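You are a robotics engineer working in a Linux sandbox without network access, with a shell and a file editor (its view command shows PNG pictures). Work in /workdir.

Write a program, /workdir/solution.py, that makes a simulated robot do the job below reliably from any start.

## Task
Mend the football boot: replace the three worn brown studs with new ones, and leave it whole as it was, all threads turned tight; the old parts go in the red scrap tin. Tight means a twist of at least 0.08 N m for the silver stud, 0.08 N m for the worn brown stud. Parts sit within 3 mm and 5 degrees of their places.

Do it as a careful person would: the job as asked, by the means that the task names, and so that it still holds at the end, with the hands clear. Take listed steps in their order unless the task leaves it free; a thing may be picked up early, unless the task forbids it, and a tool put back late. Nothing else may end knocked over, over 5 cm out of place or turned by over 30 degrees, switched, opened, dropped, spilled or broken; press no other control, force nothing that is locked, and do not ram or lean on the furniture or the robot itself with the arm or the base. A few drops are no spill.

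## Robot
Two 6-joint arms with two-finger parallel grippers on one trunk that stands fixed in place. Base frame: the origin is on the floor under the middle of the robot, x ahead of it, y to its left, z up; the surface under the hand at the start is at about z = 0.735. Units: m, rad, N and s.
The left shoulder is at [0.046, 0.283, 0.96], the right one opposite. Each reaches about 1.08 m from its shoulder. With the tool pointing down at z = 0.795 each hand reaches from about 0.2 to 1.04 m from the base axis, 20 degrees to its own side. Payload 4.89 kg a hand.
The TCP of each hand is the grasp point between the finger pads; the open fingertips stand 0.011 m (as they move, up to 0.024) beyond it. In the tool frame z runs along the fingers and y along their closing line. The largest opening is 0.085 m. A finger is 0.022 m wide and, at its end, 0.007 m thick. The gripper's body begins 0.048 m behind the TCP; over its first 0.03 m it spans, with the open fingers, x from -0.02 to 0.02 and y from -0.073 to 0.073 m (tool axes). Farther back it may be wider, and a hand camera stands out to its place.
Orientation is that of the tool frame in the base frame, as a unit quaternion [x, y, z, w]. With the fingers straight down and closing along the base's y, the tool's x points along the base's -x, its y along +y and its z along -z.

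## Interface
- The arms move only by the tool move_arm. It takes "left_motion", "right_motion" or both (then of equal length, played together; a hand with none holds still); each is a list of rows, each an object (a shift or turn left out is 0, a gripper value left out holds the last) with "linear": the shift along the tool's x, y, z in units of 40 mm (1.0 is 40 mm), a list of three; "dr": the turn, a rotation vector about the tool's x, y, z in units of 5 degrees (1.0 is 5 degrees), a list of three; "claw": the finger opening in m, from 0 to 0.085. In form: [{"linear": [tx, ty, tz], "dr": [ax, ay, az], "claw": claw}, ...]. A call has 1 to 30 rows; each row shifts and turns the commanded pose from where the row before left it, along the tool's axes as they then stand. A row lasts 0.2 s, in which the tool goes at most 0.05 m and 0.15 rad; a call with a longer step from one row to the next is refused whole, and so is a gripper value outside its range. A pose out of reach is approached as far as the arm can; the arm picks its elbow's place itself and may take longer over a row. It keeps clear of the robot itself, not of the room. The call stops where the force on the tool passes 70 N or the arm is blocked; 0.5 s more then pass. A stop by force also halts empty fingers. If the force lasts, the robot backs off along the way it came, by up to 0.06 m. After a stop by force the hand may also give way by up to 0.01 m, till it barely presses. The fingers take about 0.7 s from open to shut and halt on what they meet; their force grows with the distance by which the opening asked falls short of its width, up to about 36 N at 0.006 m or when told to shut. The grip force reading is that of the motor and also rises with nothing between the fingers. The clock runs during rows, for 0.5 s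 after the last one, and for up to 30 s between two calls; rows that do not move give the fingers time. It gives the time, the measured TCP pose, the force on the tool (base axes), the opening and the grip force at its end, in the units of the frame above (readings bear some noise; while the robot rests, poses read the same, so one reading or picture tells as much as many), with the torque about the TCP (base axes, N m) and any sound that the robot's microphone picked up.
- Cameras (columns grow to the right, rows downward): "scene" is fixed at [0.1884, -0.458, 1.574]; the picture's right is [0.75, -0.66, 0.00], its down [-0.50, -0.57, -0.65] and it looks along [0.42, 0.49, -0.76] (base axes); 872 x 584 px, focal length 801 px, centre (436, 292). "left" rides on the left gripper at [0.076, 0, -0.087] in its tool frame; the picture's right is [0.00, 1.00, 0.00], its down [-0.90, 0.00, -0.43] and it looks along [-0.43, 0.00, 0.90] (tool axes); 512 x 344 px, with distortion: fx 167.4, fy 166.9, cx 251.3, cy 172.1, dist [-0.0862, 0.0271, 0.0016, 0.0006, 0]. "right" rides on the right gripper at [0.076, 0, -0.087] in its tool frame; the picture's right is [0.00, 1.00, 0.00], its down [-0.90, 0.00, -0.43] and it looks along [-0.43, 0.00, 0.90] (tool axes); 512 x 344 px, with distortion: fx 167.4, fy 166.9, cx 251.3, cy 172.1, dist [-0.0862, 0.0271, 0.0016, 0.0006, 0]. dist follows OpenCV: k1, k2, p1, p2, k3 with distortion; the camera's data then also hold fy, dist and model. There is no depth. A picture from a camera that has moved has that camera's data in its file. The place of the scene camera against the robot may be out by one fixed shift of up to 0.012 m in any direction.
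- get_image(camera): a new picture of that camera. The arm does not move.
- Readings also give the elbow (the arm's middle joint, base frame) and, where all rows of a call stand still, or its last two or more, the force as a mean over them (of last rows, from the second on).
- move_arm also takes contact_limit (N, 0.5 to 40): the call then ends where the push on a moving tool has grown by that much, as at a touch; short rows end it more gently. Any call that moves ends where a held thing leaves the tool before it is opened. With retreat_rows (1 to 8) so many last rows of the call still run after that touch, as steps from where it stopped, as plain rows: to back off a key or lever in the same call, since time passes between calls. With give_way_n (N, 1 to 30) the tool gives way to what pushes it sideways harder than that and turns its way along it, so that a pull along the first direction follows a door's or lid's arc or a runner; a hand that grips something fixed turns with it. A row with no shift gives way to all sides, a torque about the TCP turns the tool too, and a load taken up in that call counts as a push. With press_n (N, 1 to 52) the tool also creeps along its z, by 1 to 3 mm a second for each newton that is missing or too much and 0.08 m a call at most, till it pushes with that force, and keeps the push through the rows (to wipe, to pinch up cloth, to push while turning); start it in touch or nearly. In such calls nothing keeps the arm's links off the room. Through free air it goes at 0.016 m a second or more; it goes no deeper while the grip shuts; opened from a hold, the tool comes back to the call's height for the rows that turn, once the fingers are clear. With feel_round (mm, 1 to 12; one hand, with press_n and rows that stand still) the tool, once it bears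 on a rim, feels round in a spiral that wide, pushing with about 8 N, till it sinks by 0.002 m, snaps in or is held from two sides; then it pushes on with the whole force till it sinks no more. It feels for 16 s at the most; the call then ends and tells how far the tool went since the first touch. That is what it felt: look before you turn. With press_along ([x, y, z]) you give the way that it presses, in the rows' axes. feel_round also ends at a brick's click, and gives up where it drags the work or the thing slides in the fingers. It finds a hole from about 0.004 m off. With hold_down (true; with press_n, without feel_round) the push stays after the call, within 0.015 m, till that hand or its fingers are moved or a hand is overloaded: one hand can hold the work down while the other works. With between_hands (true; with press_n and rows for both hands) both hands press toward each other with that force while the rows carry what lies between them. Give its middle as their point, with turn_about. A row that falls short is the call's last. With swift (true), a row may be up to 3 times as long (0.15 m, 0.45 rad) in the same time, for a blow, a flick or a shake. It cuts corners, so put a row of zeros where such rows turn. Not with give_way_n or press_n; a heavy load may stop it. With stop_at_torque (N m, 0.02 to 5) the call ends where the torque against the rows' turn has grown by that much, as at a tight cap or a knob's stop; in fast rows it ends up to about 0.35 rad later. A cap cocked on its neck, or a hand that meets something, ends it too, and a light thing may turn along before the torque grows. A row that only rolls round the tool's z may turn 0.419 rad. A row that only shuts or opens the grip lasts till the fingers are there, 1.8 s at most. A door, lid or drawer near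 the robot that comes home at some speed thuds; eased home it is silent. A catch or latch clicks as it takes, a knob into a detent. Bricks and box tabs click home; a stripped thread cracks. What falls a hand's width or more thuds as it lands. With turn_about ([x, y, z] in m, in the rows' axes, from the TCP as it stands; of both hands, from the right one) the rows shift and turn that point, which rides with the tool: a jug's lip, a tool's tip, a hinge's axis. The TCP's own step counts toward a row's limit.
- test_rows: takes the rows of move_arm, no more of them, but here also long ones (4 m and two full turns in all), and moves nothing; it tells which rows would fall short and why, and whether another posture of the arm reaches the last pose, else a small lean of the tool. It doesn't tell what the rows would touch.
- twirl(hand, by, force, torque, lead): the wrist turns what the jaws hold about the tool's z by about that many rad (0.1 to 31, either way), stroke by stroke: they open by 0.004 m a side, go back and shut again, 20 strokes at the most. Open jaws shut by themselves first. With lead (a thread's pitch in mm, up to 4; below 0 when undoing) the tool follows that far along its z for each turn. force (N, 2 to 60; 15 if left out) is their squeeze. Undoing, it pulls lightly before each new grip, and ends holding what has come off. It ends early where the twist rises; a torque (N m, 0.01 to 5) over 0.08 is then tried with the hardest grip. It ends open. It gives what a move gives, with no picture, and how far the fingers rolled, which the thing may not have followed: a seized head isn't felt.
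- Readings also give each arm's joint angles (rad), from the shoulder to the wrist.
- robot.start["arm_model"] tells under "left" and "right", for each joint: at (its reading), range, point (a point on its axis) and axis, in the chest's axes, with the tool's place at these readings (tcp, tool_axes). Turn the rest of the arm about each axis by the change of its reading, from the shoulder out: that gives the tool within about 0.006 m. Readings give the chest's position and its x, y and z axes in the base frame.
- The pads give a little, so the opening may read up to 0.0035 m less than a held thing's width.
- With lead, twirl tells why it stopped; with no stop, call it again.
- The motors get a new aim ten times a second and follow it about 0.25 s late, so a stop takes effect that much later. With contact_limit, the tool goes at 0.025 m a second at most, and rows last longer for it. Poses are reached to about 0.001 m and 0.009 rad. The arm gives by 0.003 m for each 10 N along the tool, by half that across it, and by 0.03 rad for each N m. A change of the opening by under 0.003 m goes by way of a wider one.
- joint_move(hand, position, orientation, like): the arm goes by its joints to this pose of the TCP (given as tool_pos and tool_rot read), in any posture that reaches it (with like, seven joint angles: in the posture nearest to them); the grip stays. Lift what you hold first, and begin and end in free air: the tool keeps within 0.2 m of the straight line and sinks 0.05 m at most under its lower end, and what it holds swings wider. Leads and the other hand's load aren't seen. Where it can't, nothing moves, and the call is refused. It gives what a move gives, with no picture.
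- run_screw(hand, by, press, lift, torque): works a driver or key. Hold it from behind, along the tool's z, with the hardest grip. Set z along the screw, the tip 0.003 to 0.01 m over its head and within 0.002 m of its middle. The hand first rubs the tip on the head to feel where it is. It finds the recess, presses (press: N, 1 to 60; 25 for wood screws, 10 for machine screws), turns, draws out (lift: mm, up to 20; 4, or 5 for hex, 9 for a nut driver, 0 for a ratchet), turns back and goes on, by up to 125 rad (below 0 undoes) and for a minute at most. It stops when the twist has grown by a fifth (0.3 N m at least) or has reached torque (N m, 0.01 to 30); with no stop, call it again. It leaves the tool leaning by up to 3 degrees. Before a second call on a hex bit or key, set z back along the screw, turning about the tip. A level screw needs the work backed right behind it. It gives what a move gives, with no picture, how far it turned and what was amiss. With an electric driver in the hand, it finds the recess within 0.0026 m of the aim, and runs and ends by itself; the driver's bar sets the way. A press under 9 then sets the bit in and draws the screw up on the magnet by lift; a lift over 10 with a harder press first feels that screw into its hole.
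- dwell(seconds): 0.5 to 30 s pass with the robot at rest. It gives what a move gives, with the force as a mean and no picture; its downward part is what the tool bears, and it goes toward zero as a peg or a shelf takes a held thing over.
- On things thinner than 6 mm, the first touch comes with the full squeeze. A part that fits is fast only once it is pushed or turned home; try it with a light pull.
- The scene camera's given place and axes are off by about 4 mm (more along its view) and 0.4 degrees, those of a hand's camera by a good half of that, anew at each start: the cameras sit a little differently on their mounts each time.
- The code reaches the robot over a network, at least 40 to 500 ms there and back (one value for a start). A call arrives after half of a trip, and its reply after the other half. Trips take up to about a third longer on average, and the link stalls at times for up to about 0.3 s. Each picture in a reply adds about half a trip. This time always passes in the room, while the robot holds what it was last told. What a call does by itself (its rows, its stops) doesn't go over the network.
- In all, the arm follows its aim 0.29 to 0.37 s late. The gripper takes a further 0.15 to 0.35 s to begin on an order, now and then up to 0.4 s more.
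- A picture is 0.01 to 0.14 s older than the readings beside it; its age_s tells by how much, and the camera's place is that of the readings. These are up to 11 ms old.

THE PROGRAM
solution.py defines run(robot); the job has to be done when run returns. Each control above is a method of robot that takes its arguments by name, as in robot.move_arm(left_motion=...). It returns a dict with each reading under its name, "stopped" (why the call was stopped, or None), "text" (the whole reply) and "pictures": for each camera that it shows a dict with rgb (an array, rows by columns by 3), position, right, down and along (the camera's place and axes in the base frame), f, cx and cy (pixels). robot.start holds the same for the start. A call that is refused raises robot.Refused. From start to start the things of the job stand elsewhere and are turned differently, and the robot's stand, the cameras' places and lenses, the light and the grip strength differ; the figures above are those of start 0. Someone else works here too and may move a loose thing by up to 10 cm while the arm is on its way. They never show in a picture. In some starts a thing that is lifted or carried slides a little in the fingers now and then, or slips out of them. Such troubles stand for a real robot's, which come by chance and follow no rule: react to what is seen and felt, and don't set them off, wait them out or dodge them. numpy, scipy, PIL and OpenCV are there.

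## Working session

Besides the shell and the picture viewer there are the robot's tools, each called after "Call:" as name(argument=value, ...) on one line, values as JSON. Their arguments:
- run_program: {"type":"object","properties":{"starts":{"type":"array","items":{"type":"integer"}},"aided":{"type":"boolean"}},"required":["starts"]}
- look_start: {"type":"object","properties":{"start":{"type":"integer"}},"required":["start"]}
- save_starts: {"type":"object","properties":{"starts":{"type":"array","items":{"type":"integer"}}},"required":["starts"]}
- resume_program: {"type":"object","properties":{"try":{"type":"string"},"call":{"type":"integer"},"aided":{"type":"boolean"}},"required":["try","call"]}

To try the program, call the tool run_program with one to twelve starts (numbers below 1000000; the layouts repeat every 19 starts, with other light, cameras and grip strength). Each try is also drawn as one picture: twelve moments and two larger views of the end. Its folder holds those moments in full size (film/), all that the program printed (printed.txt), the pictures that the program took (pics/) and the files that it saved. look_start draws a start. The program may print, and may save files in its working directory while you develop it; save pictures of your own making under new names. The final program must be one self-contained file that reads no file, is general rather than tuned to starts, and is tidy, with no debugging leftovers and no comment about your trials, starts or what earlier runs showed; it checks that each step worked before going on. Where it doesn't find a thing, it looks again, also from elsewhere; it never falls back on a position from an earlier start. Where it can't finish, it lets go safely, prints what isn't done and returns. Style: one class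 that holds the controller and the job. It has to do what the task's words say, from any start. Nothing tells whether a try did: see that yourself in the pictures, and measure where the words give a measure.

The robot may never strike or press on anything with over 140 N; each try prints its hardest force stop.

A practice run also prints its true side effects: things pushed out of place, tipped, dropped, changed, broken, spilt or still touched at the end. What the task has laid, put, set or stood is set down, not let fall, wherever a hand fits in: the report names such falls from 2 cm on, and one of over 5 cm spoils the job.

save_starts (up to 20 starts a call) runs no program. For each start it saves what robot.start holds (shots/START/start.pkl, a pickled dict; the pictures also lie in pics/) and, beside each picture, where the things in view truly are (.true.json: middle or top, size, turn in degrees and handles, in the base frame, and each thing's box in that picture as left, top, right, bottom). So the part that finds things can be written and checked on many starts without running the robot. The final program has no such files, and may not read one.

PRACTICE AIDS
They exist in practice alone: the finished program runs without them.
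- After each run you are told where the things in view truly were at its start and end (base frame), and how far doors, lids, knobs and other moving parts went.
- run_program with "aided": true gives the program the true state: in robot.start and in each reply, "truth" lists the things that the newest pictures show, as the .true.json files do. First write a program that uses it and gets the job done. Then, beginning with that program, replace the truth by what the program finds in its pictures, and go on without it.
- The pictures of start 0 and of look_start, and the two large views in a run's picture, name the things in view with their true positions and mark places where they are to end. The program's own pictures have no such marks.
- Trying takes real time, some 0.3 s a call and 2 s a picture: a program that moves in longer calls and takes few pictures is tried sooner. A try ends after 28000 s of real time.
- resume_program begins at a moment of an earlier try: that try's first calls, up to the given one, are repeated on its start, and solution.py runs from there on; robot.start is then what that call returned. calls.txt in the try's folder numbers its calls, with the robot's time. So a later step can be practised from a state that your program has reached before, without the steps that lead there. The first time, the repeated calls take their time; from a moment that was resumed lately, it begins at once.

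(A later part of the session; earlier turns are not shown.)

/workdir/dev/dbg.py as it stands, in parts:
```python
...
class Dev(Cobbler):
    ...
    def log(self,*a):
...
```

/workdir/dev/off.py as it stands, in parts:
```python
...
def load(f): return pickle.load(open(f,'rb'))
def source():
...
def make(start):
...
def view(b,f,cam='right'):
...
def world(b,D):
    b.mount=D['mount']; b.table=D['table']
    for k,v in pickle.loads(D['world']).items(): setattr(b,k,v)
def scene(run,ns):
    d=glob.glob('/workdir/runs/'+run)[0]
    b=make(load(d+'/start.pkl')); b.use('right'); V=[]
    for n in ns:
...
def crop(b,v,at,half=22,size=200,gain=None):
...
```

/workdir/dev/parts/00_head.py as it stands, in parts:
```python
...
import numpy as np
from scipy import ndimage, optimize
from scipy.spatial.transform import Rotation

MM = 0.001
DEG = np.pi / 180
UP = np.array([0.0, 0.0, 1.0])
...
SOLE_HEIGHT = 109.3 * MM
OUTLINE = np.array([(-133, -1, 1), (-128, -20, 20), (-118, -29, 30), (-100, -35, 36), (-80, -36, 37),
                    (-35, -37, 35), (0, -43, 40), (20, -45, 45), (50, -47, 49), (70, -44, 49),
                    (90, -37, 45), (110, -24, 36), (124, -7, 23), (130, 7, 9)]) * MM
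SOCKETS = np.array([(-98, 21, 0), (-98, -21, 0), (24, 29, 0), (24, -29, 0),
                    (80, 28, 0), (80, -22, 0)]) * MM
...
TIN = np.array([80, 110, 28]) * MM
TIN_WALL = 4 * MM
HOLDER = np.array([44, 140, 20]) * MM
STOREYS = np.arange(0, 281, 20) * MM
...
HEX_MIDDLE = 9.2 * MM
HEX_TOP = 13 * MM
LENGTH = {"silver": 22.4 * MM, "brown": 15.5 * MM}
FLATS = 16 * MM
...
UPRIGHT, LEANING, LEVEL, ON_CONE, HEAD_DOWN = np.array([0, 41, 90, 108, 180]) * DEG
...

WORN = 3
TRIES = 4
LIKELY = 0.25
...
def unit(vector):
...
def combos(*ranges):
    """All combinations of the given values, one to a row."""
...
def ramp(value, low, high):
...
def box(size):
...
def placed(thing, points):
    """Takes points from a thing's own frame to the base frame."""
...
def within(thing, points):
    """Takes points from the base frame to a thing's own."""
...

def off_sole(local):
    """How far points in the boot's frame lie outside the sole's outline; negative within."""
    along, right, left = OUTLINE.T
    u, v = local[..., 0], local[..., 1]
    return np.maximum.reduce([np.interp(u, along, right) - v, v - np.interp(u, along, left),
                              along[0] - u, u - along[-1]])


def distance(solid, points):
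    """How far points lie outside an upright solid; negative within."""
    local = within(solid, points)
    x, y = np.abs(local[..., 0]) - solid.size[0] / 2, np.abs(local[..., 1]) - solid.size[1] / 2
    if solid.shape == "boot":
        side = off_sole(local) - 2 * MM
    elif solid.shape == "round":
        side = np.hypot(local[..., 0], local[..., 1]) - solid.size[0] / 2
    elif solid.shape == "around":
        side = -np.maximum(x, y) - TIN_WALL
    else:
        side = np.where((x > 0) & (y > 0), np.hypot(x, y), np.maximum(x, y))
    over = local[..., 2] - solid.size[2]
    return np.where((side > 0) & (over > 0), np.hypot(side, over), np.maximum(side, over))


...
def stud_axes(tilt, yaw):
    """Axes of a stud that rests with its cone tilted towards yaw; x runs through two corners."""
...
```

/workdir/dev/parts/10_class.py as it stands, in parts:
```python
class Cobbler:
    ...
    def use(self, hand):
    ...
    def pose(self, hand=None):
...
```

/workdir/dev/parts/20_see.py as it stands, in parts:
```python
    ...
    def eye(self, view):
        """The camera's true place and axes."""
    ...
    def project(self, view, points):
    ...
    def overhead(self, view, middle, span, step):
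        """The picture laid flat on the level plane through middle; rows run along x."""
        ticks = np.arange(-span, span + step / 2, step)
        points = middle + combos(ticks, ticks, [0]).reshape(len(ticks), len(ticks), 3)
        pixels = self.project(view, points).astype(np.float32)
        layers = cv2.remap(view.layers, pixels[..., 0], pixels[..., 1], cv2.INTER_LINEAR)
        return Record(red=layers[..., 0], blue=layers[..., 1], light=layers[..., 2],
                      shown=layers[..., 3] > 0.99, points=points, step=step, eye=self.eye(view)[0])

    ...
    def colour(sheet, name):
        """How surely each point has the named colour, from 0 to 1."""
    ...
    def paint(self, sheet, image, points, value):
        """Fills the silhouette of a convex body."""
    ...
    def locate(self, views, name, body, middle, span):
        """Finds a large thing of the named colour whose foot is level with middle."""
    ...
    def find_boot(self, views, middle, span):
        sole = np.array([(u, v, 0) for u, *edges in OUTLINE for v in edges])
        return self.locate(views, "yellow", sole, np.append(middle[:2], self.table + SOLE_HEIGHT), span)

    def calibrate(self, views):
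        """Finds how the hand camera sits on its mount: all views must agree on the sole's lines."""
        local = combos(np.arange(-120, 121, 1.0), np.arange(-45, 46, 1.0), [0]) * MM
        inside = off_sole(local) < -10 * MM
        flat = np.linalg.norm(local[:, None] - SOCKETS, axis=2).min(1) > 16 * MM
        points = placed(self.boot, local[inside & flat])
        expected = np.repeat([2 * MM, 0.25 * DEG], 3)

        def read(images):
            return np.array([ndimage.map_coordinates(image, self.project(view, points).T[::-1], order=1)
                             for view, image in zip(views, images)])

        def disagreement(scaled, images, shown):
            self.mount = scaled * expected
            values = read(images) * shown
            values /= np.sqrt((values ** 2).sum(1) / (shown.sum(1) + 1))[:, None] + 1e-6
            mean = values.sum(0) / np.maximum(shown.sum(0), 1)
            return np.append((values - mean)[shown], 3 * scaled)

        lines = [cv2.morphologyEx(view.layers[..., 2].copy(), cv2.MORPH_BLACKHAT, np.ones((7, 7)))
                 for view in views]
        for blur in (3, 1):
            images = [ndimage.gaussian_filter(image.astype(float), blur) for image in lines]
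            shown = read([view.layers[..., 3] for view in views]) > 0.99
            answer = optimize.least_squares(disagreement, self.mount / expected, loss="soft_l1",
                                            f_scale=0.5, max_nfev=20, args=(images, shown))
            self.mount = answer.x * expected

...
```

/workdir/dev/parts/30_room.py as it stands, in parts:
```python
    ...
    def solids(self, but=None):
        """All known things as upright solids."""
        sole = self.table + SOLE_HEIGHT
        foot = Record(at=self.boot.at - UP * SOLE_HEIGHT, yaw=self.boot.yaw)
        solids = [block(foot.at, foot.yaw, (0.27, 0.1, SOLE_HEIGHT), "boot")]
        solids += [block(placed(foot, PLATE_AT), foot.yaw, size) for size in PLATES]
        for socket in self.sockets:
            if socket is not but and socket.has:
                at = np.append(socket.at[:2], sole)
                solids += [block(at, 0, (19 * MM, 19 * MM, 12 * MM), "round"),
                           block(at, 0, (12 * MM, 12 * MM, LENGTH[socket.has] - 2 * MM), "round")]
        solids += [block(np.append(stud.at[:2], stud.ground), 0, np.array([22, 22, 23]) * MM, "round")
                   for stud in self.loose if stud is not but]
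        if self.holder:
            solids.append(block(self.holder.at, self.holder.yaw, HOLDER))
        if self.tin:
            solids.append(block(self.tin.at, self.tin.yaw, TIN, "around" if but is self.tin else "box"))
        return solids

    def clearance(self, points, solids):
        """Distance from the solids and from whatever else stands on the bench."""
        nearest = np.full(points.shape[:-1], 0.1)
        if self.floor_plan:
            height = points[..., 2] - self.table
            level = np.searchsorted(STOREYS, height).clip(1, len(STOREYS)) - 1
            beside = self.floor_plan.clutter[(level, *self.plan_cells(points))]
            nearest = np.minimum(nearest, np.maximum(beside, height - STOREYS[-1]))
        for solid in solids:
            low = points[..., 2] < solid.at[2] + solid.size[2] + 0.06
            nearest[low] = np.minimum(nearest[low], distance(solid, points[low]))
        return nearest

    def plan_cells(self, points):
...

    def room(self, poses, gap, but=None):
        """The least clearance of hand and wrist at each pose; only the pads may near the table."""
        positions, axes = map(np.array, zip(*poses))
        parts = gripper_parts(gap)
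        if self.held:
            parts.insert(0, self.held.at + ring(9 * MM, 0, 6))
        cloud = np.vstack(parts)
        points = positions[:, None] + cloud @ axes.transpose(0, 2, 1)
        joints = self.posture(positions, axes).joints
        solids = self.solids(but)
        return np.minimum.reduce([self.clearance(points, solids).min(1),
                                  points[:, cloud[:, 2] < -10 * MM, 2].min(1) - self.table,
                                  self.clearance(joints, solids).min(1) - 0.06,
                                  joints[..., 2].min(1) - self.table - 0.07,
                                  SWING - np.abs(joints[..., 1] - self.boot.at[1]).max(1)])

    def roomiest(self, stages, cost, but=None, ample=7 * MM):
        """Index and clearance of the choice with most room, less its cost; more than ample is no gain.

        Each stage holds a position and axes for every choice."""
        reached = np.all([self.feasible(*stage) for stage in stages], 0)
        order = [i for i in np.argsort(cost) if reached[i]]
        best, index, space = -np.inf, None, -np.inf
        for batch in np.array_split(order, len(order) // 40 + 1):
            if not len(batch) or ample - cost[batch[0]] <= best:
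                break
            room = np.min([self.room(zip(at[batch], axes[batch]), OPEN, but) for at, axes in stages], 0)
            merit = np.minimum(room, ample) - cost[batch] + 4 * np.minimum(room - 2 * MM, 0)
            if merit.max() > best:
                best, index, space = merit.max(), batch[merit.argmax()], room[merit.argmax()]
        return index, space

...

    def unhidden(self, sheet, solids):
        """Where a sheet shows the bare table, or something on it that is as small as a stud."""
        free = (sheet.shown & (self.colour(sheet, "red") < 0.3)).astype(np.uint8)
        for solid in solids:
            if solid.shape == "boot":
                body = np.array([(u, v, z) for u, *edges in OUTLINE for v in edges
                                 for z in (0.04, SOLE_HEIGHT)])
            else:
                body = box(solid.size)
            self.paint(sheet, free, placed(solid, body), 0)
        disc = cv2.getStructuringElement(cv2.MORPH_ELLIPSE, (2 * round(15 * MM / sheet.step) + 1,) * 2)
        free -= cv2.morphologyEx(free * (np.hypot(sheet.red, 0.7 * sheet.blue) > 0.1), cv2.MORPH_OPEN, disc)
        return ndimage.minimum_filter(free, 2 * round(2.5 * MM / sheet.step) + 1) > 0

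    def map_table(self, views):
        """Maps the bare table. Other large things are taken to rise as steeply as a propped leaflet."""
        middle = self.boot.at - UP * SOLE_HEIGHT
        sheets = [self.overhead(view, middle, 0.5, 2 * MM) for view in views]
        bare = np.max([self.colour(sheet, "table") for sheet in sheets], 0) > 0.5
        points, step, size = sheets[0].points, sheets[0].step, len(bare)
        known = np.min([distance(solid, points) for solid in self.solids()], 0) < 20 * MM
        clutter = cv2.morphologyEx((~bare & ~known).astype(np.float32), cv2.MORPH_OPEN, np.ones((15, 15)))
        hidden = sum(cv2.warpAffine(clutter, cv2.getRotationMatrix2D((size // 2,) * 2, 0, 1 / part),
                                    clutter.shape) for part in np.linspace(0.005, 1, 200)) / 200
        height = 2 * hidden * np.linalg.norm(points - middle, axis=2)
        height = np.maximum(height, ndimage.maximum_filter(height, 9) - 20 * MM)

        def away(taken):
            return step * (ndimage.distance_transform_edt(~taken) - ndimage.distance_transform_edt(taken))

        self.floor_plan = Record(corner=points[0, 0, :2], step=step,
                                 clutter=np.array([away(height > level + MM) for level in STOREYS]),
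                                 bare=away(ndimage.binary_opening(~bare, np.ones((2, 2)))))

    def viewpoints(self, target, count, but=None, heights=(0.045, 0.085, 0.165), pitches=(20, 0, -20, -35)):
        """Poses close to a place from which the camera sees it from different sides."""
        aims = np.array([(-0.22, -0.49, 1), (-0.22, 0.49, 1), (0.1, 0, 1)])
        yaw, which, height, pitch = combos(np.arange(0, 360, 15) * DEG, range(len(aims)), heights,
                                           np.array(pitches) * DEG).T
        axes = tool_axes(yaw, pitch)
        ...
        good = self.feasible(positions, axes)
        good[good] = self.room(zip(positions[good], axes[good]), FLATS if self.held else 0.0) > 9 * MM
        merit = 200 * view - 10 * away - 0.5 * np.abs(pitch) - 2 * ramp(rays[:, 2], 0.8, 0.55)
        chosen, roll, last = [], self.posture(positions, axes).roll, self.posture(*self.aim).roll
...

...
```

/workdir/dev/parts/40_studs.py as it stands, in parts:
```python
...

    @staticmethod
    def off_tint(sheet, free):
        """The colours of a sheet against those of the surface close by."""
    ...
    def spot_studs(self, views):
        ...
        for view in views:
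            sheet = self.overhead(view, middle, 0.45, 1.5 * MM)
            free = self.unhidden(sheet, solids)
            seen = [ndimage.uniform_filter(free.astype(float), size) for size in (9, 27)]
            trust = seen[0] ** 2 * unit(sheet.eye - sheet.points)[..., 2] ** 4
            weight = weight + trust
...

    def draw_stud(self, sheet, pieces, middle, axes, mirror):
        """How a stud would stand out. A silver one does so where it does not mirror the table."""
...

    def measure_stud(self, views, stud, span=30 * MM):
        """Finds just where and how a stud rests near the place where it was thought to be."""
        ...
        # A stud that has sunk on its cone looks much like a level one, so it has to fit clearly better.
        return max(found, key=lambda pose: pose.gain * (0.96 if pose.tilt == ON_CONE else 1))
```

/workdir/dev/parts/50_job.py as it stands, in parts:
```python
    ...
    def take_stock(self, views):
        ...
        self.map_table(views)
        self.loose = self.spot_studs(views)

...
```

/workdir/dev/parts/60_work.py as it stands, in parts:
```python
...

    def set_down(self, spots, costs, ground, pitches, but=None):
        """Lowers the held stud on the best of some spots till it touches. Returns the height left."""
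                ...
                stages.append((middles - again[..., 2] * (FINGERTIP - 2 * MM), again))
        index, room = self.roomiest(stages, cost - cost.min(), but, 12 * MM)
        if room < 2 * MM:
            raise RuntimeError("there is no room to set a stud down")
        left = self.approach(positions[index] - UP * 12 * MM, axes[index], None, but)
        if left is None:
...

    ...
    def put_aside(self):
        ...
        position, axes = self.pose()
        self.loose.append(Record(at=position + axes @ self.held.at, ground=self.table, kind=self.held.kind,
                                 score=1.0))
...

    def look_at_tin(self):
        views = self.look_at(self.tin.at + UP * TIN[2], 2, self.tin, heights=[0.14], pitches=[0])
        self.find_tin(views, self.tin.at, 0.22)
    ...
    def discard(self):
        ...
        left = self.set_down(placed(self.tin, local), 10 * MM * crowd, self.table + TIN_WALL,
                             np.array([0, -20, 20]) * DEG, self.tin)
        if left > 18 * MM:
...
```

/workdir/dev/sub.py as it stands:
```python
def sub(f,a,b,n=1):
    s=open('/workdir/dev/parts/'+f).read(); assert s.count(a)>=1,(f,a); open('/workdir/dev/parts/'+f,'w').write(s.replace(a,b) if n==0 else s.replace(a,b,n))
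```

View /workdir/dev/m.png

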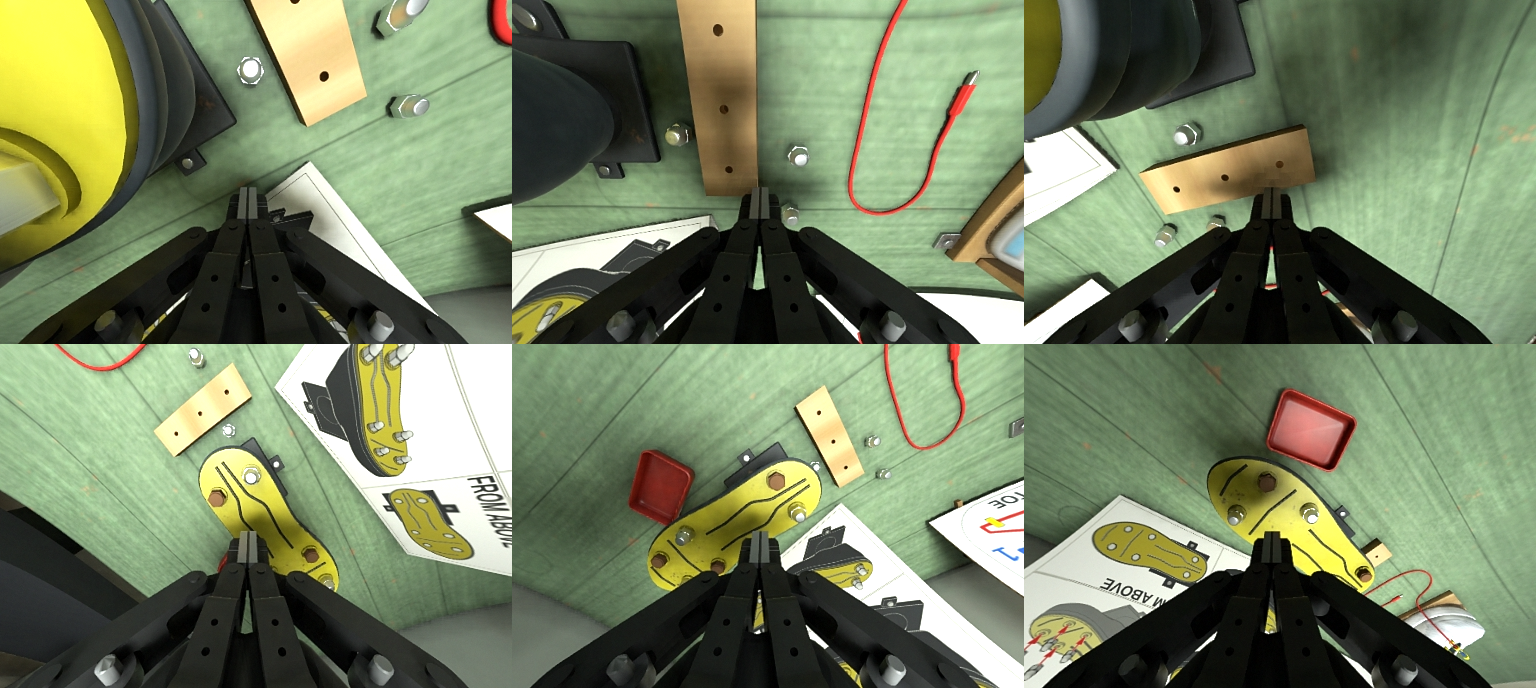

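```bash
cd /workdir/dev; cat > t19.py <<'E'
from off import *
U,W,Z=np.arange(-160,161,2.),np.arange(-80,81,2.),np.arange(3,115,3.)
G=combos(U,W,Z)*MM; free=np.zeros(len(G)); seen=np.zeros(len(G)); n=0
for d in sorted(glob.glob('/workdir/runs/020_start*'))+sorted(glob.glob('/workdir/runs/017_start*')):
    fs=sorted(glob.glob(d+'/p[0-9]*.pkl'))
    if len(fs)<8: continue
    b=make(load(d+'/start.pkl')); b.use('right'); world(b,load(fs[6]))
    P=placed(b.boot,G-UP*SOLE_HEIGHT)
    for f in fs[5:45]:
        v=view(b,f); 
        loc=within(b.boot,v.origin)
        if v.origin[2]>1.0 and np.random.rand()<0.7: continue
        L=v.layers; sh=Record(red=L[...,0],blue=L[...,1],light=L[...,2],shown=L[...,3]>0.99)
        bg=((b.colour(sh,'table')>0.6)|(b.colour(sh,'wood')>0.6)|(b.colour(sh,'red')>0.6))&(L[...,2]>3.7)
        bg=ndimage.binary_opening(bg,np.ones((3,3)))
        px=np.rint(b.project(v,P)).astype(int); dep=(P-v.origin)@v.axes[:,2]
        ok=(dep>0.02)&(px[:,0]>=0)&(px[:,0]<512)&(px[:,1]>=0)&(px[:,1]<344)&(np.linalg.norm(P-v.origin,axis=1)<dep*2.2)
        free[ok]+=bg[px[ok,1],px[ok,0]]; n+=1
np.save('carve.npy',free.reshape(len(U),len(W),len(Z))); print(n)
E
time python3 t19.py; cat > t20.py <<'E'
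from off import *
U,W,Z=np.arange(-160,161,2.),np.arange(-80,81,2.),np.arange(3,115,3.)
F=np.load('carve.npy'); S=F<4
def im(A,s=2): return cv2.resize((255*np.clip(np.log1p(A)/3.5,0,1)).astype(np.uint8),None,fx=s*2,fy=s*2,interpolation=0)
tiles=[]
for k in (1,6,12,18,24,28,31,33,35):
    t=cv2.cvtColor(im(F[:,:,k],1),cv2.COLOR_GRAY2BGR)
    o=np.vstack([OUTLINE[:,[1,0]],OUTLINE[::-1][:,[2,0]]])*1000+(81,161); cv2.polylines(t,[o.astype(np.int32)],True,(0,200,255)); cv2.putText(t,'%d'%Z[k],(5,15),0,0.5,(0,0,255)); tiles.append(t)
side=cv2.cvtColor(cv2.resize(im(F[:,32:50].min(1).T[::-1],1),None,fx=2,fy=3,interpolation=0),cv2.COLOR_GRAY2BGR)
front=cv2.cvtColor(cv2.resize(im(F[30:70].min(0).T[::-1],1),None,fx=2,fy=3,interpolation=0),cv2.COLOR_GRAY2BGR)
front2=cv2.cvtColor(cv2.resize(im(F[90:130].min(0).T[::-1],1),None,fx=2,fy=3,interpolation=0),cv2.COLOR_GRAY2BGR)
T=np.hstack(tiles); B=np.hstack([side,front,front2]); B=np.pad(B,((0,0),(0,T.shape[1]-B.shape[1]),(0,0)))
cv2.imwrite('m.png',np.vstack([T,B]))
loc=combos(U,W,Z)*MM; off=off_sole(loc).reshape(S.shape)*1000
for k in range(12,38,2): print(Z[k],[('%d'%(off[a:c,:,k][S[a:c,:,k]].max()) if S[a:c,:,k].any() else '-') for a,c in ((0,18),(18,30),(30,60),(60,90),(90,120),(120,140),(140,161))])
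E
python3 t20.py
```

```text
556
39.0 ['-', '-10', '5', '4', '-', '-', '-']
45.0 ['-', '-9', '3', '-2', '-28', '-', '-']
51.0 ['-7', '-9', '4', '-1', '-16', '-39', '-']
57.0 ['-5', '-4', '4', '0', '-13', '-19', '-']
63.0 ['-3', '-2', '2', '0', '-7', '-13', '-']
69.0 ['1', '0', '2', '0', '-2', '-7', '-']
75.0 ['3', '0', '2', '0', '0', '-4', '-6']
81.0 ['5', '0', '2', '0', '0', '-2', '-2']
87.0 ['5', '0', '1', '1', '1', '0', '0']
93.0 ['7', '1', '3', '3', '1', '1', '4']
99.0 ['11', '3', '1', '3', '1', '1', '4']
105.0 ['9', '2', '3', '3', '2', '1', '4']
111.0 ['-3', '0', '0', '1', '0', '0', '0']
real	1m31.154s
user	2m52.378s
sys	0m5.969s
```

View /workdir/dev/m.png

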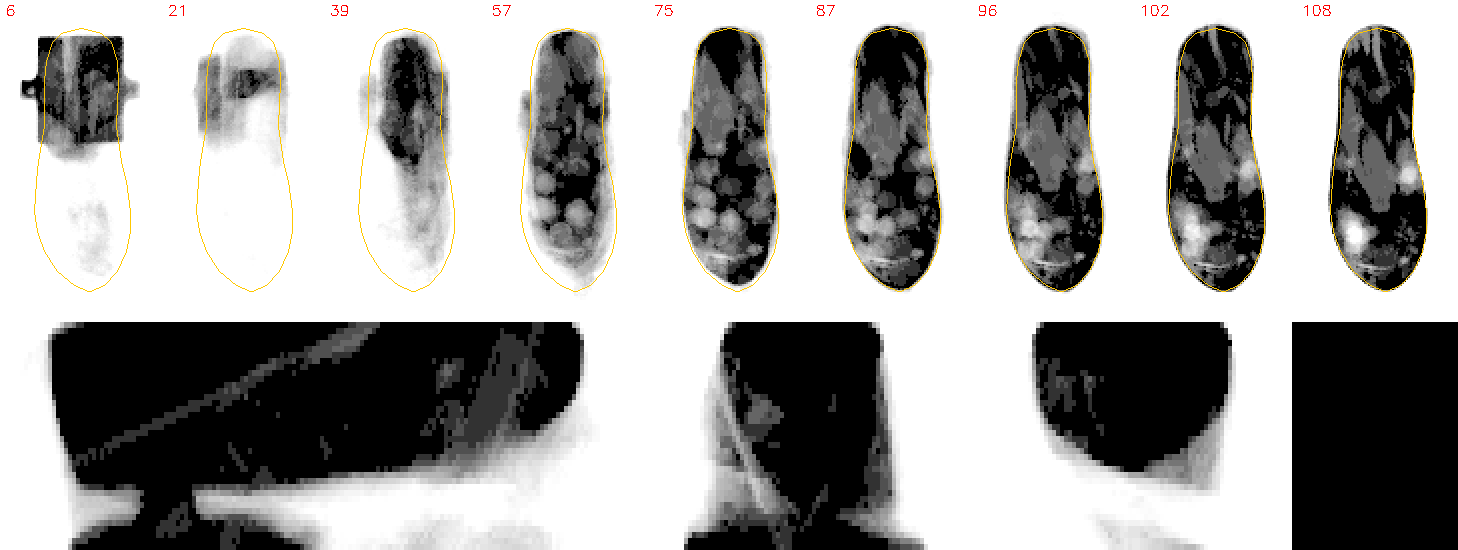

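```bash
cd /workdir/runs; s=99; grep -nE "MEASURE|GRASP|STOCK|row|left the" 020_start$s/log.txt | grep -v "tighten" | sed 's/the force on the tool changed by as much as/TOUCH/' | cut -c1-230 | head -30; grep -B2 "left the tool" 020_start110/log.txt | cut -c1-200;  grep -B1 "TOUCH\|row [0-9]*: the force" 020_start112/log.txt | grep "pick" | cut -c1-200
```

```text
5:14 begin 26 [ 0.6787 -0.0146  0.8679] e [-0.5 -0.5 18.6] lean 0.3 q -0.00 gap 0.0 F [0.9, 0.0, 0.4] Mz 0.04 [2] row 19: the force on the tool changed by as much a 
15:   STOCK tin (array([ 0.6848, -0.2075,  0.7351]), 289, np.float64(0.48)) [('s', [0.771, 0.132], 0.48), ('s', [0.595, 0.162], 0.45), ('s', [0.79, -0.115], 0.44), ('s', [0.814, 0.372], 0.12)]
83:169 lower<approach<set_down<discard 6 [ 0.6924 -0.2129  0.7709] e [ 0.3 -0.   9.6] lean 0.3 q -1.71 gap 0.016 F [-0.2, 1.3, 0.3] Mz -0.01 [2.5] row 6: TOUCH Tw[0.692, -0.213, 0.747] y45 t1 f0.739
174:324 lower<approach<set_down<discard 6 [ 0.6543 -0.2179  0.7685] e [ 0.4 -0.8  8.1] lean 20.3 q -0.16 gap 0.016 F [0.0, -0.3, 0.8] Mz -0.04 [2.5] row 6: TOUCH Tw[0.662, -0.216, 0.747] y15 t21 f0.736
250:455 travel<approach<set_down<discard 10 [ 0.6928 -0.2126  0.7872] e [0.4 0.1 9.3] lean 0.1 q -1.72 gap 0.0159 F [-0.3, 0.5, -0.5] Mz 0.01 [6] row 10: the force on the tool changed by as much a Tw[0.692, -0.213, 0.747] y45 t1 f
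261:   STOCK tin (array([ 0.6852, -0.2068,  0.7351]), 289, np.float64(0.41)) [('s', [0.771, 0.132], 0.45), ('s', [0.595, 0.162], 0.42), ('s', [0.79, -0.115], 0.42)]
270:494 lower<approach<set_down<discard 5 [ 0.6925 -0.2112  0.7894] e [ 1.  -0.8  0.2] lean 0.3 q 1.43 gap 0.0159 F [-0.3, 0.1, 0.2] Mz -0.02 [2.5] row 5: TOUCH Tw[0.692, -0.212, 0.762] y-75 t0 f0.754
281:   STOCK tin (array([ 0.685 , -0.2059,  0.7351]), 289, np.float64(0.42)) [('s', [0.595, 0.162], 0.47), ('s', [0.79, -0.115], 0.46), ('s', [0.771, 0.132], 0.44)]
292:540 lower<approach<set_down<discard 5 [ 0.691  -0.2107  0.7894] e [-0.2  0.4  1.5] lean 0.3 q -1.72 gap 0.0159 F [0.2, 1.1, 0.2] Mz 0.03 [2.5] row 5: TOUCH Tw[0.691, -0.21, 0.762] y105 t0 f0.754
303:   STOCK tin (array([ 0.6848, -0.2072,  0.7351]), 290, np.float64(0.42)) [('s', [0.594, 0.162], 0.45), ('s', [0.771, 0.132], 0.45), ('s', [0.79, -0.115], 0.42)]
313:582 lower<approach<set_down<discard 6 [ 0.6927 -0.2105  0.7897] e [0.4 0.2 3.1] lean 0.4 q 1.43 gap 0.0159 F [0.2, 0.2, 0.7] Mz 0.04 [2.5] row 6: TOUCH Tw[0.693, -0.211, 0.762] y-75 t0 f0.754
318:590 travel<views_from<circle_boot<survey 12 [0.6771 0.0199 0.9305] e [-0.5 -0.8  1.1] lean 0.3 q 1.35 gap 0.0 F [-0.4, -0.4, -0.4] Mz -0.04  row 10: the held thing left the tool; the commande 
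329:   STOCK tin (array([ 0.6846, -0.2065,  0.7351]), 291, np.float64(0.43)) [('s', [0.595, 0.162], 0.45), ('s', [0.772, 0.132], 0.44), ('s', [0.79, -0.115], 0.43)]
407:   STOCK tin (array([ 0.6855, -0.2069,  0.7351]), 292, np.float64(0.4)) [('s', [0.772, 0.132], 0.47), ('s', [0.595, 0.162], 0.46), ('s', [0.79, -0.117], 0.43), ('s', [0.3, -0.058], 0.14), ('s', [0.301, -0.115], 0.13)]
434:   STOCK tin (array([ 0.6853, -0.2075,  0.7351]), 289, np.float64(0.33)) [('s', [0.772, 0.132], 0.47), ('s', [0.79, -0.115], 0.47), ('s', [0.595, 0.162], 0.46), ('s', [0.852, 0.075], 0.18), ('b', [0.906, 0.3], 0.16), ('s', [0.
441:   MEASURE brown [63, 64, 65] [0.914  0.3032 0.7431] t90 y127 m0.72 []
442:   GRASP to t90 None
443:   GRASP to t90 None
454:   STOCK tin (array([ 0.6852, -0.2063,  0.7351]), 289, np.float64(0.42)) [('s', [0.595, 0.162], 0.44), ('s', [0.771, 0.132], 0.44), ('s', [0.79, -0.115], 0.42)]
479:   STOCK tin (array([ 0.6846, -0.2064,  0.7351]), 291, np.float64(0.44)) [('s', [0.79, -0.115], 0.49), ('s', [0.595, 0.162], 0.49), ('s', [0.772, 0.132], 0.48), ('s', [0.814, 0.377], 0.22), ('s', [0.85, 0.083], 0.16), ('s', [0
486:   MEASURE brown [82, 83, 84] [0.7874 0.4028 0.7431] t90 y90 m0.33 []
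499:   MEASURE silver [85, 86, 87] [ 0.7889 -0.1165  0.7443] t0 y14 m0.84 [([0.789, -0.117, 0.746], -143.0, 0)]
500:   GRASP to t0 after 0 room 7.0
520:950 lower<start_thread<work 5 [0.656  0.048  0.8754] e [-0.7  1.3  5.5] lean 0.1 q -2.62 gap 0.0159 F [-2.8, -0.6, 0.8] Mz 0.03 [2.5] row 5: TOUCH Ts[0.657, 0.048, 0.858] y-123 t0 f0.846
609:   MEASURE silver [88, 89, 90] [0.5939 0.1616 0.7443] t0 y14 m0.77 [([0.594, 0.161, 0.746], -81.0, 0)]
610:   GRASP to t0 after 0 room 7.1
630:1183 lower<start_thread<work 5 [ 0.7072 -0.074   0.8751] e [-0.1 -0.6  4.4] lean 0.2 q -2.62 gap 0.0158 F [-2.2, -0.3, -1.4] Mz 0.04 [2.5] row 5: TOUCH Ts[0.707, -0.074, 0.858] y-72 t0 f0.846
631:1195 start_thread<work 3 [ 0.7068 -0.0738  0.8745] e [-0.5 -0.4 -0.6] lean 0.8 q -2.59 gap 0.0158 F [0.5, 0.2, -0.4] Mz -0.03 [6, 4] row 3: it sank and bears again, or is held from tw Ts[0.707, -0.074, 0.858] y-74 t0 f0.846
698:   MEASURE silver [91, 92, 93] [0.7721 0.1304 0.7443] t0 y14 m0.76 [([0.772, 0.13, 0.746], 45.0, 0)]
699:   GRASP to t0 after 0 room 10.1
725 pick<fetch 4 [ 0.5284 -0.1235  0.7891] e [-0.3 -0.6 -0.4] lean 0.3 q 2.15 gap 0.0163 F [-0.2, 0.0, -0.1] Mz 0.03   Ts[0.528, -0.124, 0.771] y135 t1 f0.76
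726 travel<approach<start_thread<work 3 [ 0.5283 -0.1241  0.9149] e [-0.4 -1.2 -0.3] lean 0.3 q 2.15 gap 0.0163 F [-0.5, -0.4, -0.4] Mz 0.0   Ts[0.528, -0.125, 0.897] y135 t1 f0.886
729 travel<approach<start_thread<work 35 [ 0.5623 -0.105   0.9145] e [-94.7 -52.5  -0.7] lean 0.1 q 0.85 gap 0.0 F [-0.2, -0.3, -0.5] Mz 0.01  row 12: the held thing left the tool; the commande 
700 lower<approach<pick<fetch 5 [0.7432 0.0969 0.7768] e [-1.4 -0.3  0. ] lean 0.1 q -1.48 gap 0.0268 F [-0.3, 0.1, 0.4] Mz -0.03 [2.5]  Ts[0.742, 0.099, 0.746] y-134 t0 f0.735
702 lower<approach<pick<fetch 5 [0.7432 0.0966 0.7731] e [-1.4 -0.6  9.3] lean 0.1 q -1.48 gap 0.0268 F [0.4, 2.2, -1.6] Mz 0.03 [2.5] row 4: the force on the tool changed by as much as Ts[0.742, 0.09
1070 lower<approach<pick<fetch 5 [0.7435 0.0989 0.7781] e [ 0. -0.  0.] lean 0.1 q -1.34 gap 0.0268 F [0.5, 0.1, -0.5] Mz 0.03 [2.5]  Ts[0.742, 0.099, 0.746] y-134 t0 f0.735
1073 lower<approach<pick<fetch 5 [0.7434 0.0996 0.7635] e [-0.1  0.7 -0.3] lean 0.3 q -1.34 gap 0.0268 F [-0.9, 1.0, 0.4] Mz 0.0 [2.5] row 5: the force on the tool changed by as much as Ts[0.742, 0.09
```

```bash
cd /workdir/dev; grep -n "PIC" ../runs/020_start99/log.txt | awk -F'[: ]+' '$1>318 && $1<330' | tr '\n' ' '; cat > t21.py <<'E'
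from off import *
b,V=scene('020_start99',[36,37,38,39])
A=np.hstack([crop(b,v,(0.678,-0.02,0.85),90,360) for v in V])
def col(b,v,at,r=3):
    s=b.overhead(v,np.array(at),r*MM,MM); return np.array([np.median(s.red),np.median(s.blue),np.median(s.light)])
print(b.table_tint)
for v in V: print('sole',col(b,v,(0.678,-0.1,0.844)),'brown',col(b,v,(0.663,-0.01,0.855)),'tin',col(b,v,(0.68,-0.235,0.739)),'wood',col(b,v,(0.66,0.15,0.755)))
b,V=scene('020_start111',[35,36,39,41])
B=np.hstack([crop(b,v,(0.588,-0.068,0.766),50,360) for v in V])
print(b.table_tint)
for v in V: print('wood',col(b,v,(0.55,-0.05,0.755)),'silver',col(b,v,(0.588,-0.068,0.777),2))
cv2.imwrite('m.png',np.vstack([A,B]))
E
python3 t21.py
```

```text
322:   PIC 35 324:   PIC 36 326:   PIC 37 328:   PIC 38 {'scene': array([-0.21, -0.24], dtype=float32), 'right': array([-0.13, -0.3 ], dtype=float32), 'left': array([-0.2 , -0.24], dtype=float32)}
sole [ 0.22 -0.81  4.28] brown [ 0.22 -0.77  3.9 ] tin [ 0.22 -0.89  4.22] wood [ 0.35 -0.15  4.87]
sole [ 0.2  -0.4   4.78] brown [ 0.2  -0.59  4.67] tin [0.96 0.11 3.6 ] wood [0.02 0.   2.67]
sole [ 0.2  -0.45  4.71] brown [ 0.2  -0.65  4.86] tin [1.   0.11 3.53] wood [ 0.21 -0.69  4.52]
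sole [ 0.21 -0.46  4.61] brown [ 0.2  -0.65  4.78] tin [1.02 0.13 3.44] wood [ 0.21 -0.6   4.51]
{'scene': array([-0.13, -0.31], dtype=float32), 'right': array([-0.19, -0.26], dtype=float32), 'left': array([-0.21, -0.26], dtype=float32)}
wood [ 0.13 -0.09  3.12] silver [ 0.2  -0.34  4.6 ]
wood [ 0.28 -0.05  4.8 ] silver [ 0.2  -0.66  4.87]
wood [0. 0. 0.] silver [0. 0. 0.]
wood [ 0.38 -0.26  3.72] silver [0.14 0.21 4.78]
```

View /workdir/dev/m.png

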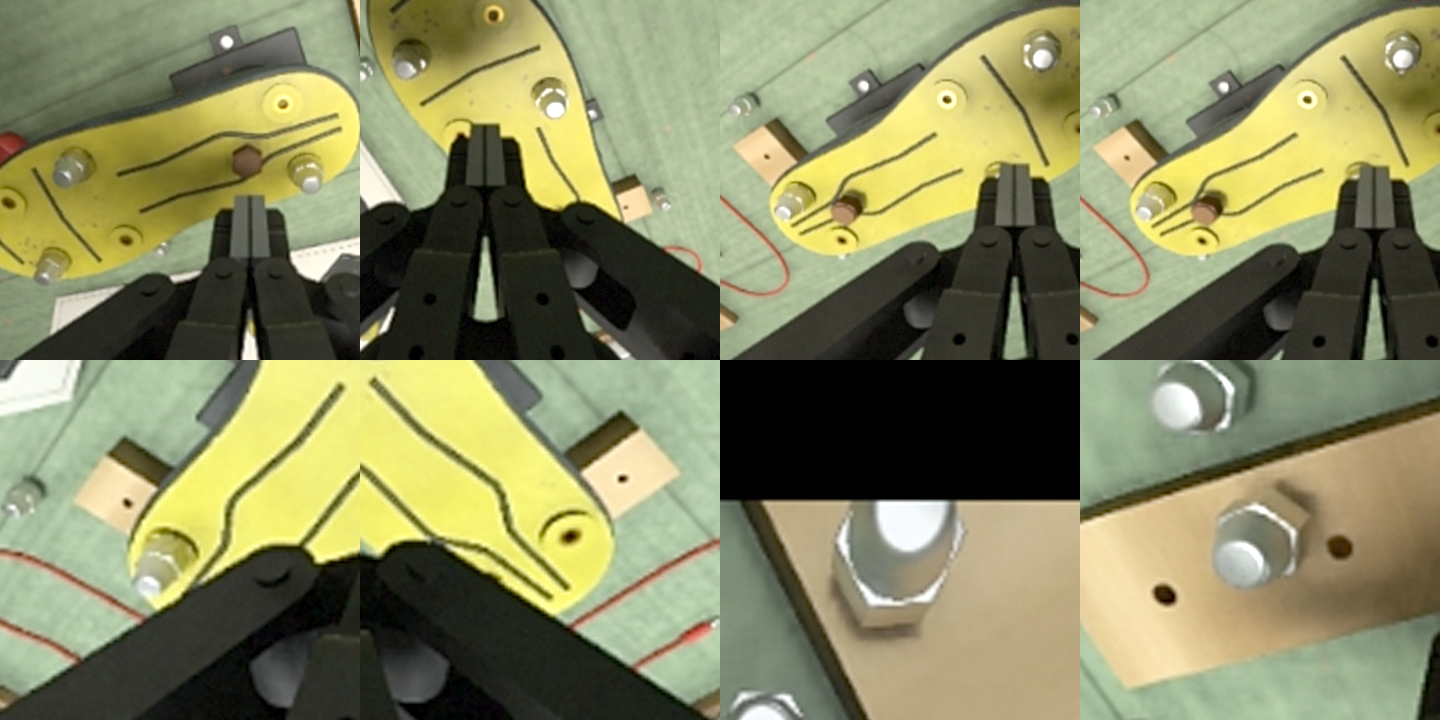

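```bash
cd /workdir/dev; cp -r parts parts_v2; python3 - <<'E'
from sub import *
f='00_head.py'
sub(f,'from scipy import ndimage, optimize\n','from scipy import ndimage, optimize, spatial\n')
sub(f,'SOCKETS = ','''SOLE = np.array([(u, v, 0) for u, *edges in OUTLINE for v in edges])
UPPER = spatial.ConvexHull(SOLE[:, :2] * (1.02, 1)).equations
SOCKETS = ''')
s=open('parts/'+f).read(); a=s.index('def off_sole'); b=s.index('def distance')
s=s[:a]+'''def off_boot(local):
    """How far points in the boot's frame lie outside its outline; negative within."""
    return (local[..., :2] @ UPPER[:, :2].T + UPPER[:, 2]).max(-1)


'''+s[b:]
s=s.replace('off_sole','off_boot').replace('''    elif solid.shape == "around":
        side = -np.maximum(x, y) - TIN_WALL
''','''    elif solid.shape == "hollow":
        side = np.abs(np.maximum(x, y) + TIN_WALL / 2) - TIN_WALL / 2
''')
open('parts/'+f,'w').write(s)
f='20_see.py'
sub(f,'off_sole(local) < -10 * MM','off_boot(local) < -12 * MM')
sub(f,'''        sole = np.array([(u, v, 0) for u, *edges in OUTLINE for v in edges])
        return self.locate(views, "yellow", sole,''','''        return self.locate(views, "yellow", SOLE,''')
sub(f,'''shown=layers[..., 3] > 0.99, points=points, step=step, eye=self.eye(view)[0])''','''shown=layers[..., 3] > 0.99, points=points, step=step, eye=self.eye(view)[0],
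                      grey=-self.table_tint[view.camera])''')
f='30_room.py'
sub(f,'''np.append(stud.at[:2], stud.ground), 0,''','''np.append(stud.at[:2], stud.face.level), 0,''')
sub(f,'''TIN, "around" if but is self.tin else "box"))''','''TIN, "hollow"))''')
sub(f,'''    def clearance(self, points, solids):
        """Distance from the solids and from whatever else stands on the bench."""''','''    def clearance(self, points, solids, caution=0.0):
        """Distance from the solids and, less the caution, from whatever else stands on the bench."""''')
sub(f,'np.maximum(beside, height - STOREYS[-1]))','np.maximum(beside, height - STOREYS[-1]) - caution)')
sub(f,'def room(self, poses, gap, but=None):','def room(self, poses, gap, but=None, caution=0.0):')
sub(f,'self.clearance(points, solids).min(1),','self.clearance(points, solids, caution).min(1),')
sub(f,'4 * np.minimum(room - 2 * MM, 0)','20 * np.minimum(room - 2 * MM, 0)')
s=open('parts/'+f).read(); a=s.index('    def unhidden'); b=s.index('    def map_table')
s=s[:a]+s[b:]
open('parts/'+f,'w').write(s)
sub(f,'''        known = np.min([distance(solid, points) for solid in self.solids()], 0) < 20 * MM
''','''        known = ndimage.binary_fill_holes(np.min([distance(solid, points) for solid in self.solids()], 0) < 0.02)
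''')
sub(f,'''        good[good] = self.room(zip(positions[good], axes[good]), FLATS if self.held else 0.0) > 9 * MM
''','''        if good.any():
            good[good] = self.room(zip(positions[good], axes[good]), FLATS * bool(self.held), caution=0.02) > 9 * MM
''')
f='40_studs.py'
s=open('parts/'+f).read(); a=s.index('    @staticmethod'); b=s.index('    def draw_stud')
s=s[:a]+'''    def faces(self):
        """Where a stud can come to rest: on the table, on the sole, on the holder or in the tin."""
        faces = [Record(level=self.table, rim=None, kinds=("silver", "brown")),
                 Record(level=self.boot.at[2], rim=placed(self.boot, SOLE), kinds=("silver", "brown"))]
        for thing, size, level in ((self.holder, HOLDER, HOLDER[2]), (self.tin, TIN, TIN_WALL)):
            if thing:
                faces.append(Record(level=self.table + level, rim=placed(thing, box(size)[1::2]), kinds=["silver"]))
        return faces

    def unhidden(self, sheet, face, solids):
        """Where a sheet shows a face, or something on it that is as small as a stud."""
        if face.rim is None:
            free, top = (self.colour(sheet, "red") < 0.3).astype(np.uint8), face.level
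        else:
            free, top = np.zeros(sheet.red.shape, np.uint8), face.rim[0, 2]
            self.paint(sheet, free, face.rim, 1)
        free &= sheet.shown
        for solid in solids:
            if solid.at[2] + solid.size[2] > top + 2 * MM:
                upper = np.vstack([SOLE + UP * 0.04, SOLE + UP * SOLE_HEIGHT])
                self.paint(sheet, free, placed(solid, upper if solid.shape == "boot" else box(solid.size)), 0)
        if face.rim is None:
            disc = cv2.getStructuringElement(cv2.MORPH_ELLIPSE, (2 * round(15 * MM / sheet.step) + 1,) * 2)
            free -= cv2.morphologyEx(free * (np.hypot(sheet.red, 0.7 * sheet.blue) > 0.1), cv2.MORPH_OPEN, disc)
        return ndimage.minimum_filter(free, 2 * round(2.5 * MM / sheet.step) + 1) > 0

    def stands_out(self, sheet, free, kind):
        """How surely each point shows a stud: brown, or greyer than the surface close by but not black."""
        if kind == "brown":
            return free * self.colour(sheet, "brown")
        size = 2 * round(18 * MM / sheet.step) + 1
        layers = np.dstack([sheet.red, sheet.blue, (sheet.light - 4) / 2])
        layers[~free] = np.median(layers[free], 0) if free.any() else 0
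        usual = cv2.medianBlur((128 + 100 * layers).clip(0, 255).round().astype(np.uint8), size) / 100 - 1.28
        off, to_grey = layers - usual, sheet.grey - usual[..., :2]
        greyer = (off[..., :2] * to_grey).sum(2) / np.maximum((to_grey ** 2).sum(2), 0.04)
        return ramp(greyer, GS[0], GS[1]) * ramp(off[..., 2], GS[2], GS[3])

    def spot_studs(self, views, face):
        """Small things on a face that may be studs; the score tells how likely each is."""
        middle, span = (self.boot.at, 0.45) if face.rim is None else (face.rim.mean(0), 0.15)
        middle = np.append(middle[:2], face.level + HEX_TOP)
        solids, sums, weight = self.solids(), dict.fromkeys(face.kinds, 0), 0.3
        for view in views:
            sheet = self.overhead(view, middle, span, 1.5 * MM)
            free = self.unhidden(sheet, face, solids)
            seen = [ndimage.uniform_filter(free.astype(float), size) for size in (9, 27)]
            trust = seen[0] ** 2 * unit(sheet.eye - sheet.points)[..., 2] ** 4
            weight = weight + trust
            for kind in face.kinds:
                evidence = np.minimum(GS[4] * self.stands_out(sheet, free, kind), 1)
                inner, outer = (ndimage.uniform_filter(evidence, size) / (part + 0.05)
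                                for size, part in zip((9, 27), seen))
                sums[kind] = sums[kind] + trust * (inner - 1.5 * outer)
        best = np.max(list(sums.values()), 0) / weight
        best *= self.floor_plan.clutter[(0, *self.plan_cells(sheet.points))] > 8 * MM
        best *= ramp(np.linalg.norm((sheet.points - self.boot.at)[..., :2], axis=2), 0.48, 0.32)
        peaks = np.argwhere((best == ndimage.maximum_filter(best, 17)) & (best > 0.12))
        return [Record(at=sheet.points[cell], face=face, score=best[cell],
                       kind=max(sums, key=lambda kind: sums[kind][cell])) for cell in map(tuple, peaks)]

'''+s[b:]
s=s.replace('stud.ground','stud.face.level').replace('''            free = self.unhidden(sheet, solids)
            evidence = ramp(np.hypot(*np.maximum(self.off_tint(sheet, free), 0)), 0.02, 0.22)
''','''            free = self.unhidden(sheet, stud.face, solids)
            evidence = self.stands_out(sheet, free, stud.kind)
''')
open('parts/'+f,'w').write(s)
sub('00_head.py','WORN = 3\n','GS=[0.06,0.7,-0.7,-0.4,1.4]\nWORN = 3\n')
sub('50_job.py','self.loose = self.spot_studs(views)','self.loose = [stud for face in self.faces() for stud in self.spot_studs(views, face)]')
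sub('60_work.py','stud.ground','stud.face.level',0)
sub('60_work.py','ground=self.table, kind','face=self.faces()[0], kind')
sub('60_work.py','2, self.tin, heights','2, heights')
sub('60_work.py','''np.array([0, -20, 20]) * DEG, self.tin)''','''np.array([0, -20, 20]) * DEG)''')
sub('60_work.py','''ground, pitches, but=None):''','''ground, pitches):''')
sub('60_work.py','''cost - cost.min(), but, 12 * MM)''','''cost - cost.min(), ample=12 * MM)''')
sub('60_work.py','''axes[index], None, but)''','''axes[index])''')
s=open('off.py').read()
s=s.replace("    for k,v in pickle.loads(D['world']).items(): setattr(b,k,v)\n","    for k,v in pickle.loads(D['world']).items(): setattr(b,k,v)\n    for s in b.loose:\n        if not hasattr(s,'face'): s.face=Record(level=b.table,rim=None)\n")
open('off.py','w').write(s)
E
cat > t14.py <<'E'
from off import *
import ast,re
def cases():
    for d in sorted(glob.glob('/workdir/runs/018_start*')):
        for l in open(d+'/data.txt'):
            ns,kind,t=ast.literal_eval(l)
            if t and ns: yield d.split('/')[-1],ns,kind,t['centre'],t['tilt']
    for d in sorted(glob.glob('/workdir/runs/02[0-9]_start*')):
        for l in open(d+'/log.txt'):
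            m=re.match(r'\s+MEASURE (\w+) (\[[^]]*\]) \[([^]]*)\] t\S+ y\S+ m\S+ (\[.*\])',l)
            if m and ast.literal_eval(m[4]):
                at=np.array(m[3].split(),float); t=min(ast.literal_eval(m[4]),key=lambda t:np.linalg.norm(t[0]-at))
                yield d.split('/')[-1],ast.literal_eval(m[2]),m[1],t[0],t[2]
if __name__=='__main__':
    if len(sys.argv)>1: G['GS'][:]=eval(sys.argv[1])
    src=source().replace("return max(found, key=lambda pose: pose.gain * (0.96 if pose.tilt == ON_CONE else 1))","return sorted(found,key=lambda p:-p.gain)")
    H={}; exec(src,H); H['GS'][:]=G['GS']; Cobbler.measure_stud=H['Cobbler'].measure_stud
    R=[]; seen={}
    for run,ns,kind,c,tilt in cases():
        key=(run,round(c[0],2),round(c[1],2),tilt); seen[key]=seen.get(key,0)+1
        if seen[key]>3: continue
        b,V=scene(run,ns); st=min(b.loose,key=lambda s:np.linalg.norm(s.at-c))
        F=b.measure_stud(V,st); best={}
        for f in F: best.setdefault(round(f.tilt/DEG),f)
        k=min(best,key=lambda k:abs(k-tilt)); f=best[k]; cc=f.at+stud_axes(f.tilt,f.yaw)[:,2]*(LENGTH[kind]/2-HEX_MIDDLE)
        R.append((kind,k,run[4:],ns[0],f.match,np.linalg.norm((cc-c)[:2])*1000,{j:x.gain/f.gain for j,x in best.items()}))
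    for kind,k in sorted({r[:2] for r in R}):
        S=[r for r in R if r[:2]==(kind,k)]
        print(kind,k,len(S),'match %.2f..%.2f'%(min(r[4] for r in S),max(r[4] for r in S)),'err %.1f/%.1f'%(np.mean([r[5] for r in S]),max(r[5] for r in S)),' '.join('%d:%s'%(j,np.sort([r[6][j] for r in S])[::-1][:3]) for j in S[0][6] if j!=k and kind=='silver' and max(r[6][j] for r in S)>0.85))
E
(python3 t14.py > o14.txt 2>&1 &) ; python3 t14.py "[0.06,0.5,-0.9,-0.6,1.4]"; sleep 5; echo; cat o14.txt
```

```text
brown 41 2 match 0.75..0.77 err 1.2/2.0 
brown 90 7 match 0.40..0.88 err 2.5/5.2 
brown 180 8 match 0.30..0.42 err 0.8/1.3 
silver 0 60 match 0.63..0.87 err 0.9/1.8 108:[1.05 0.96 0.96] 41:[1.05 1.02 1.  ] 90:[1.06 1.03 0.99] 180:[0.92 0.92 0.9 ]
silver 41 2 match 0.61..0.88 err 1.4/2.0 90:[0.95 0.77] 108:[0.9  0.73]
silver 90 46 match 0.25..0.91 err 1.2/2.4 108:[1.38 1.1  1.08] 41:[0.95 0.94 0.94]
silver 108 12 match 0.35..0.86 err 1.3/2.2 90:[0.96 0.93 0.92] 41:[0.95 0.93 0.92]
silver 180 1 match 0.86..0.86 err 0.8/0.8 

brown 41 2 match 0.75..0.77 err 1.2/2.0 
brown 90 7 match 0.40..0.88 err 2.5/5.2 
brown 180 8 match 0.30..0.42 err 0.8/1.3 
silver 0 60 match 0.32..0.86 err 0.9/1.8 108:[1.03 0.95 0.93] 90:[0.98 0.96 0.88] 41:[0.95 0.92 0.89]
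silver 41 2 match 0.29..0.69 err 2.1/3.3 108:[0.95 0.78] 90:[0.95 0.64]
silver 90 46 match 0.05..0.89 err 1.2/2.4 108:[3.63 1.27 1.26] 41:[0.96 0.93 0.92]
silver 108 12 match 0.07..0.74 err 1.3/2.2 
silver 180 1 match 0.86..0.86 err 0.8/0.8 
```

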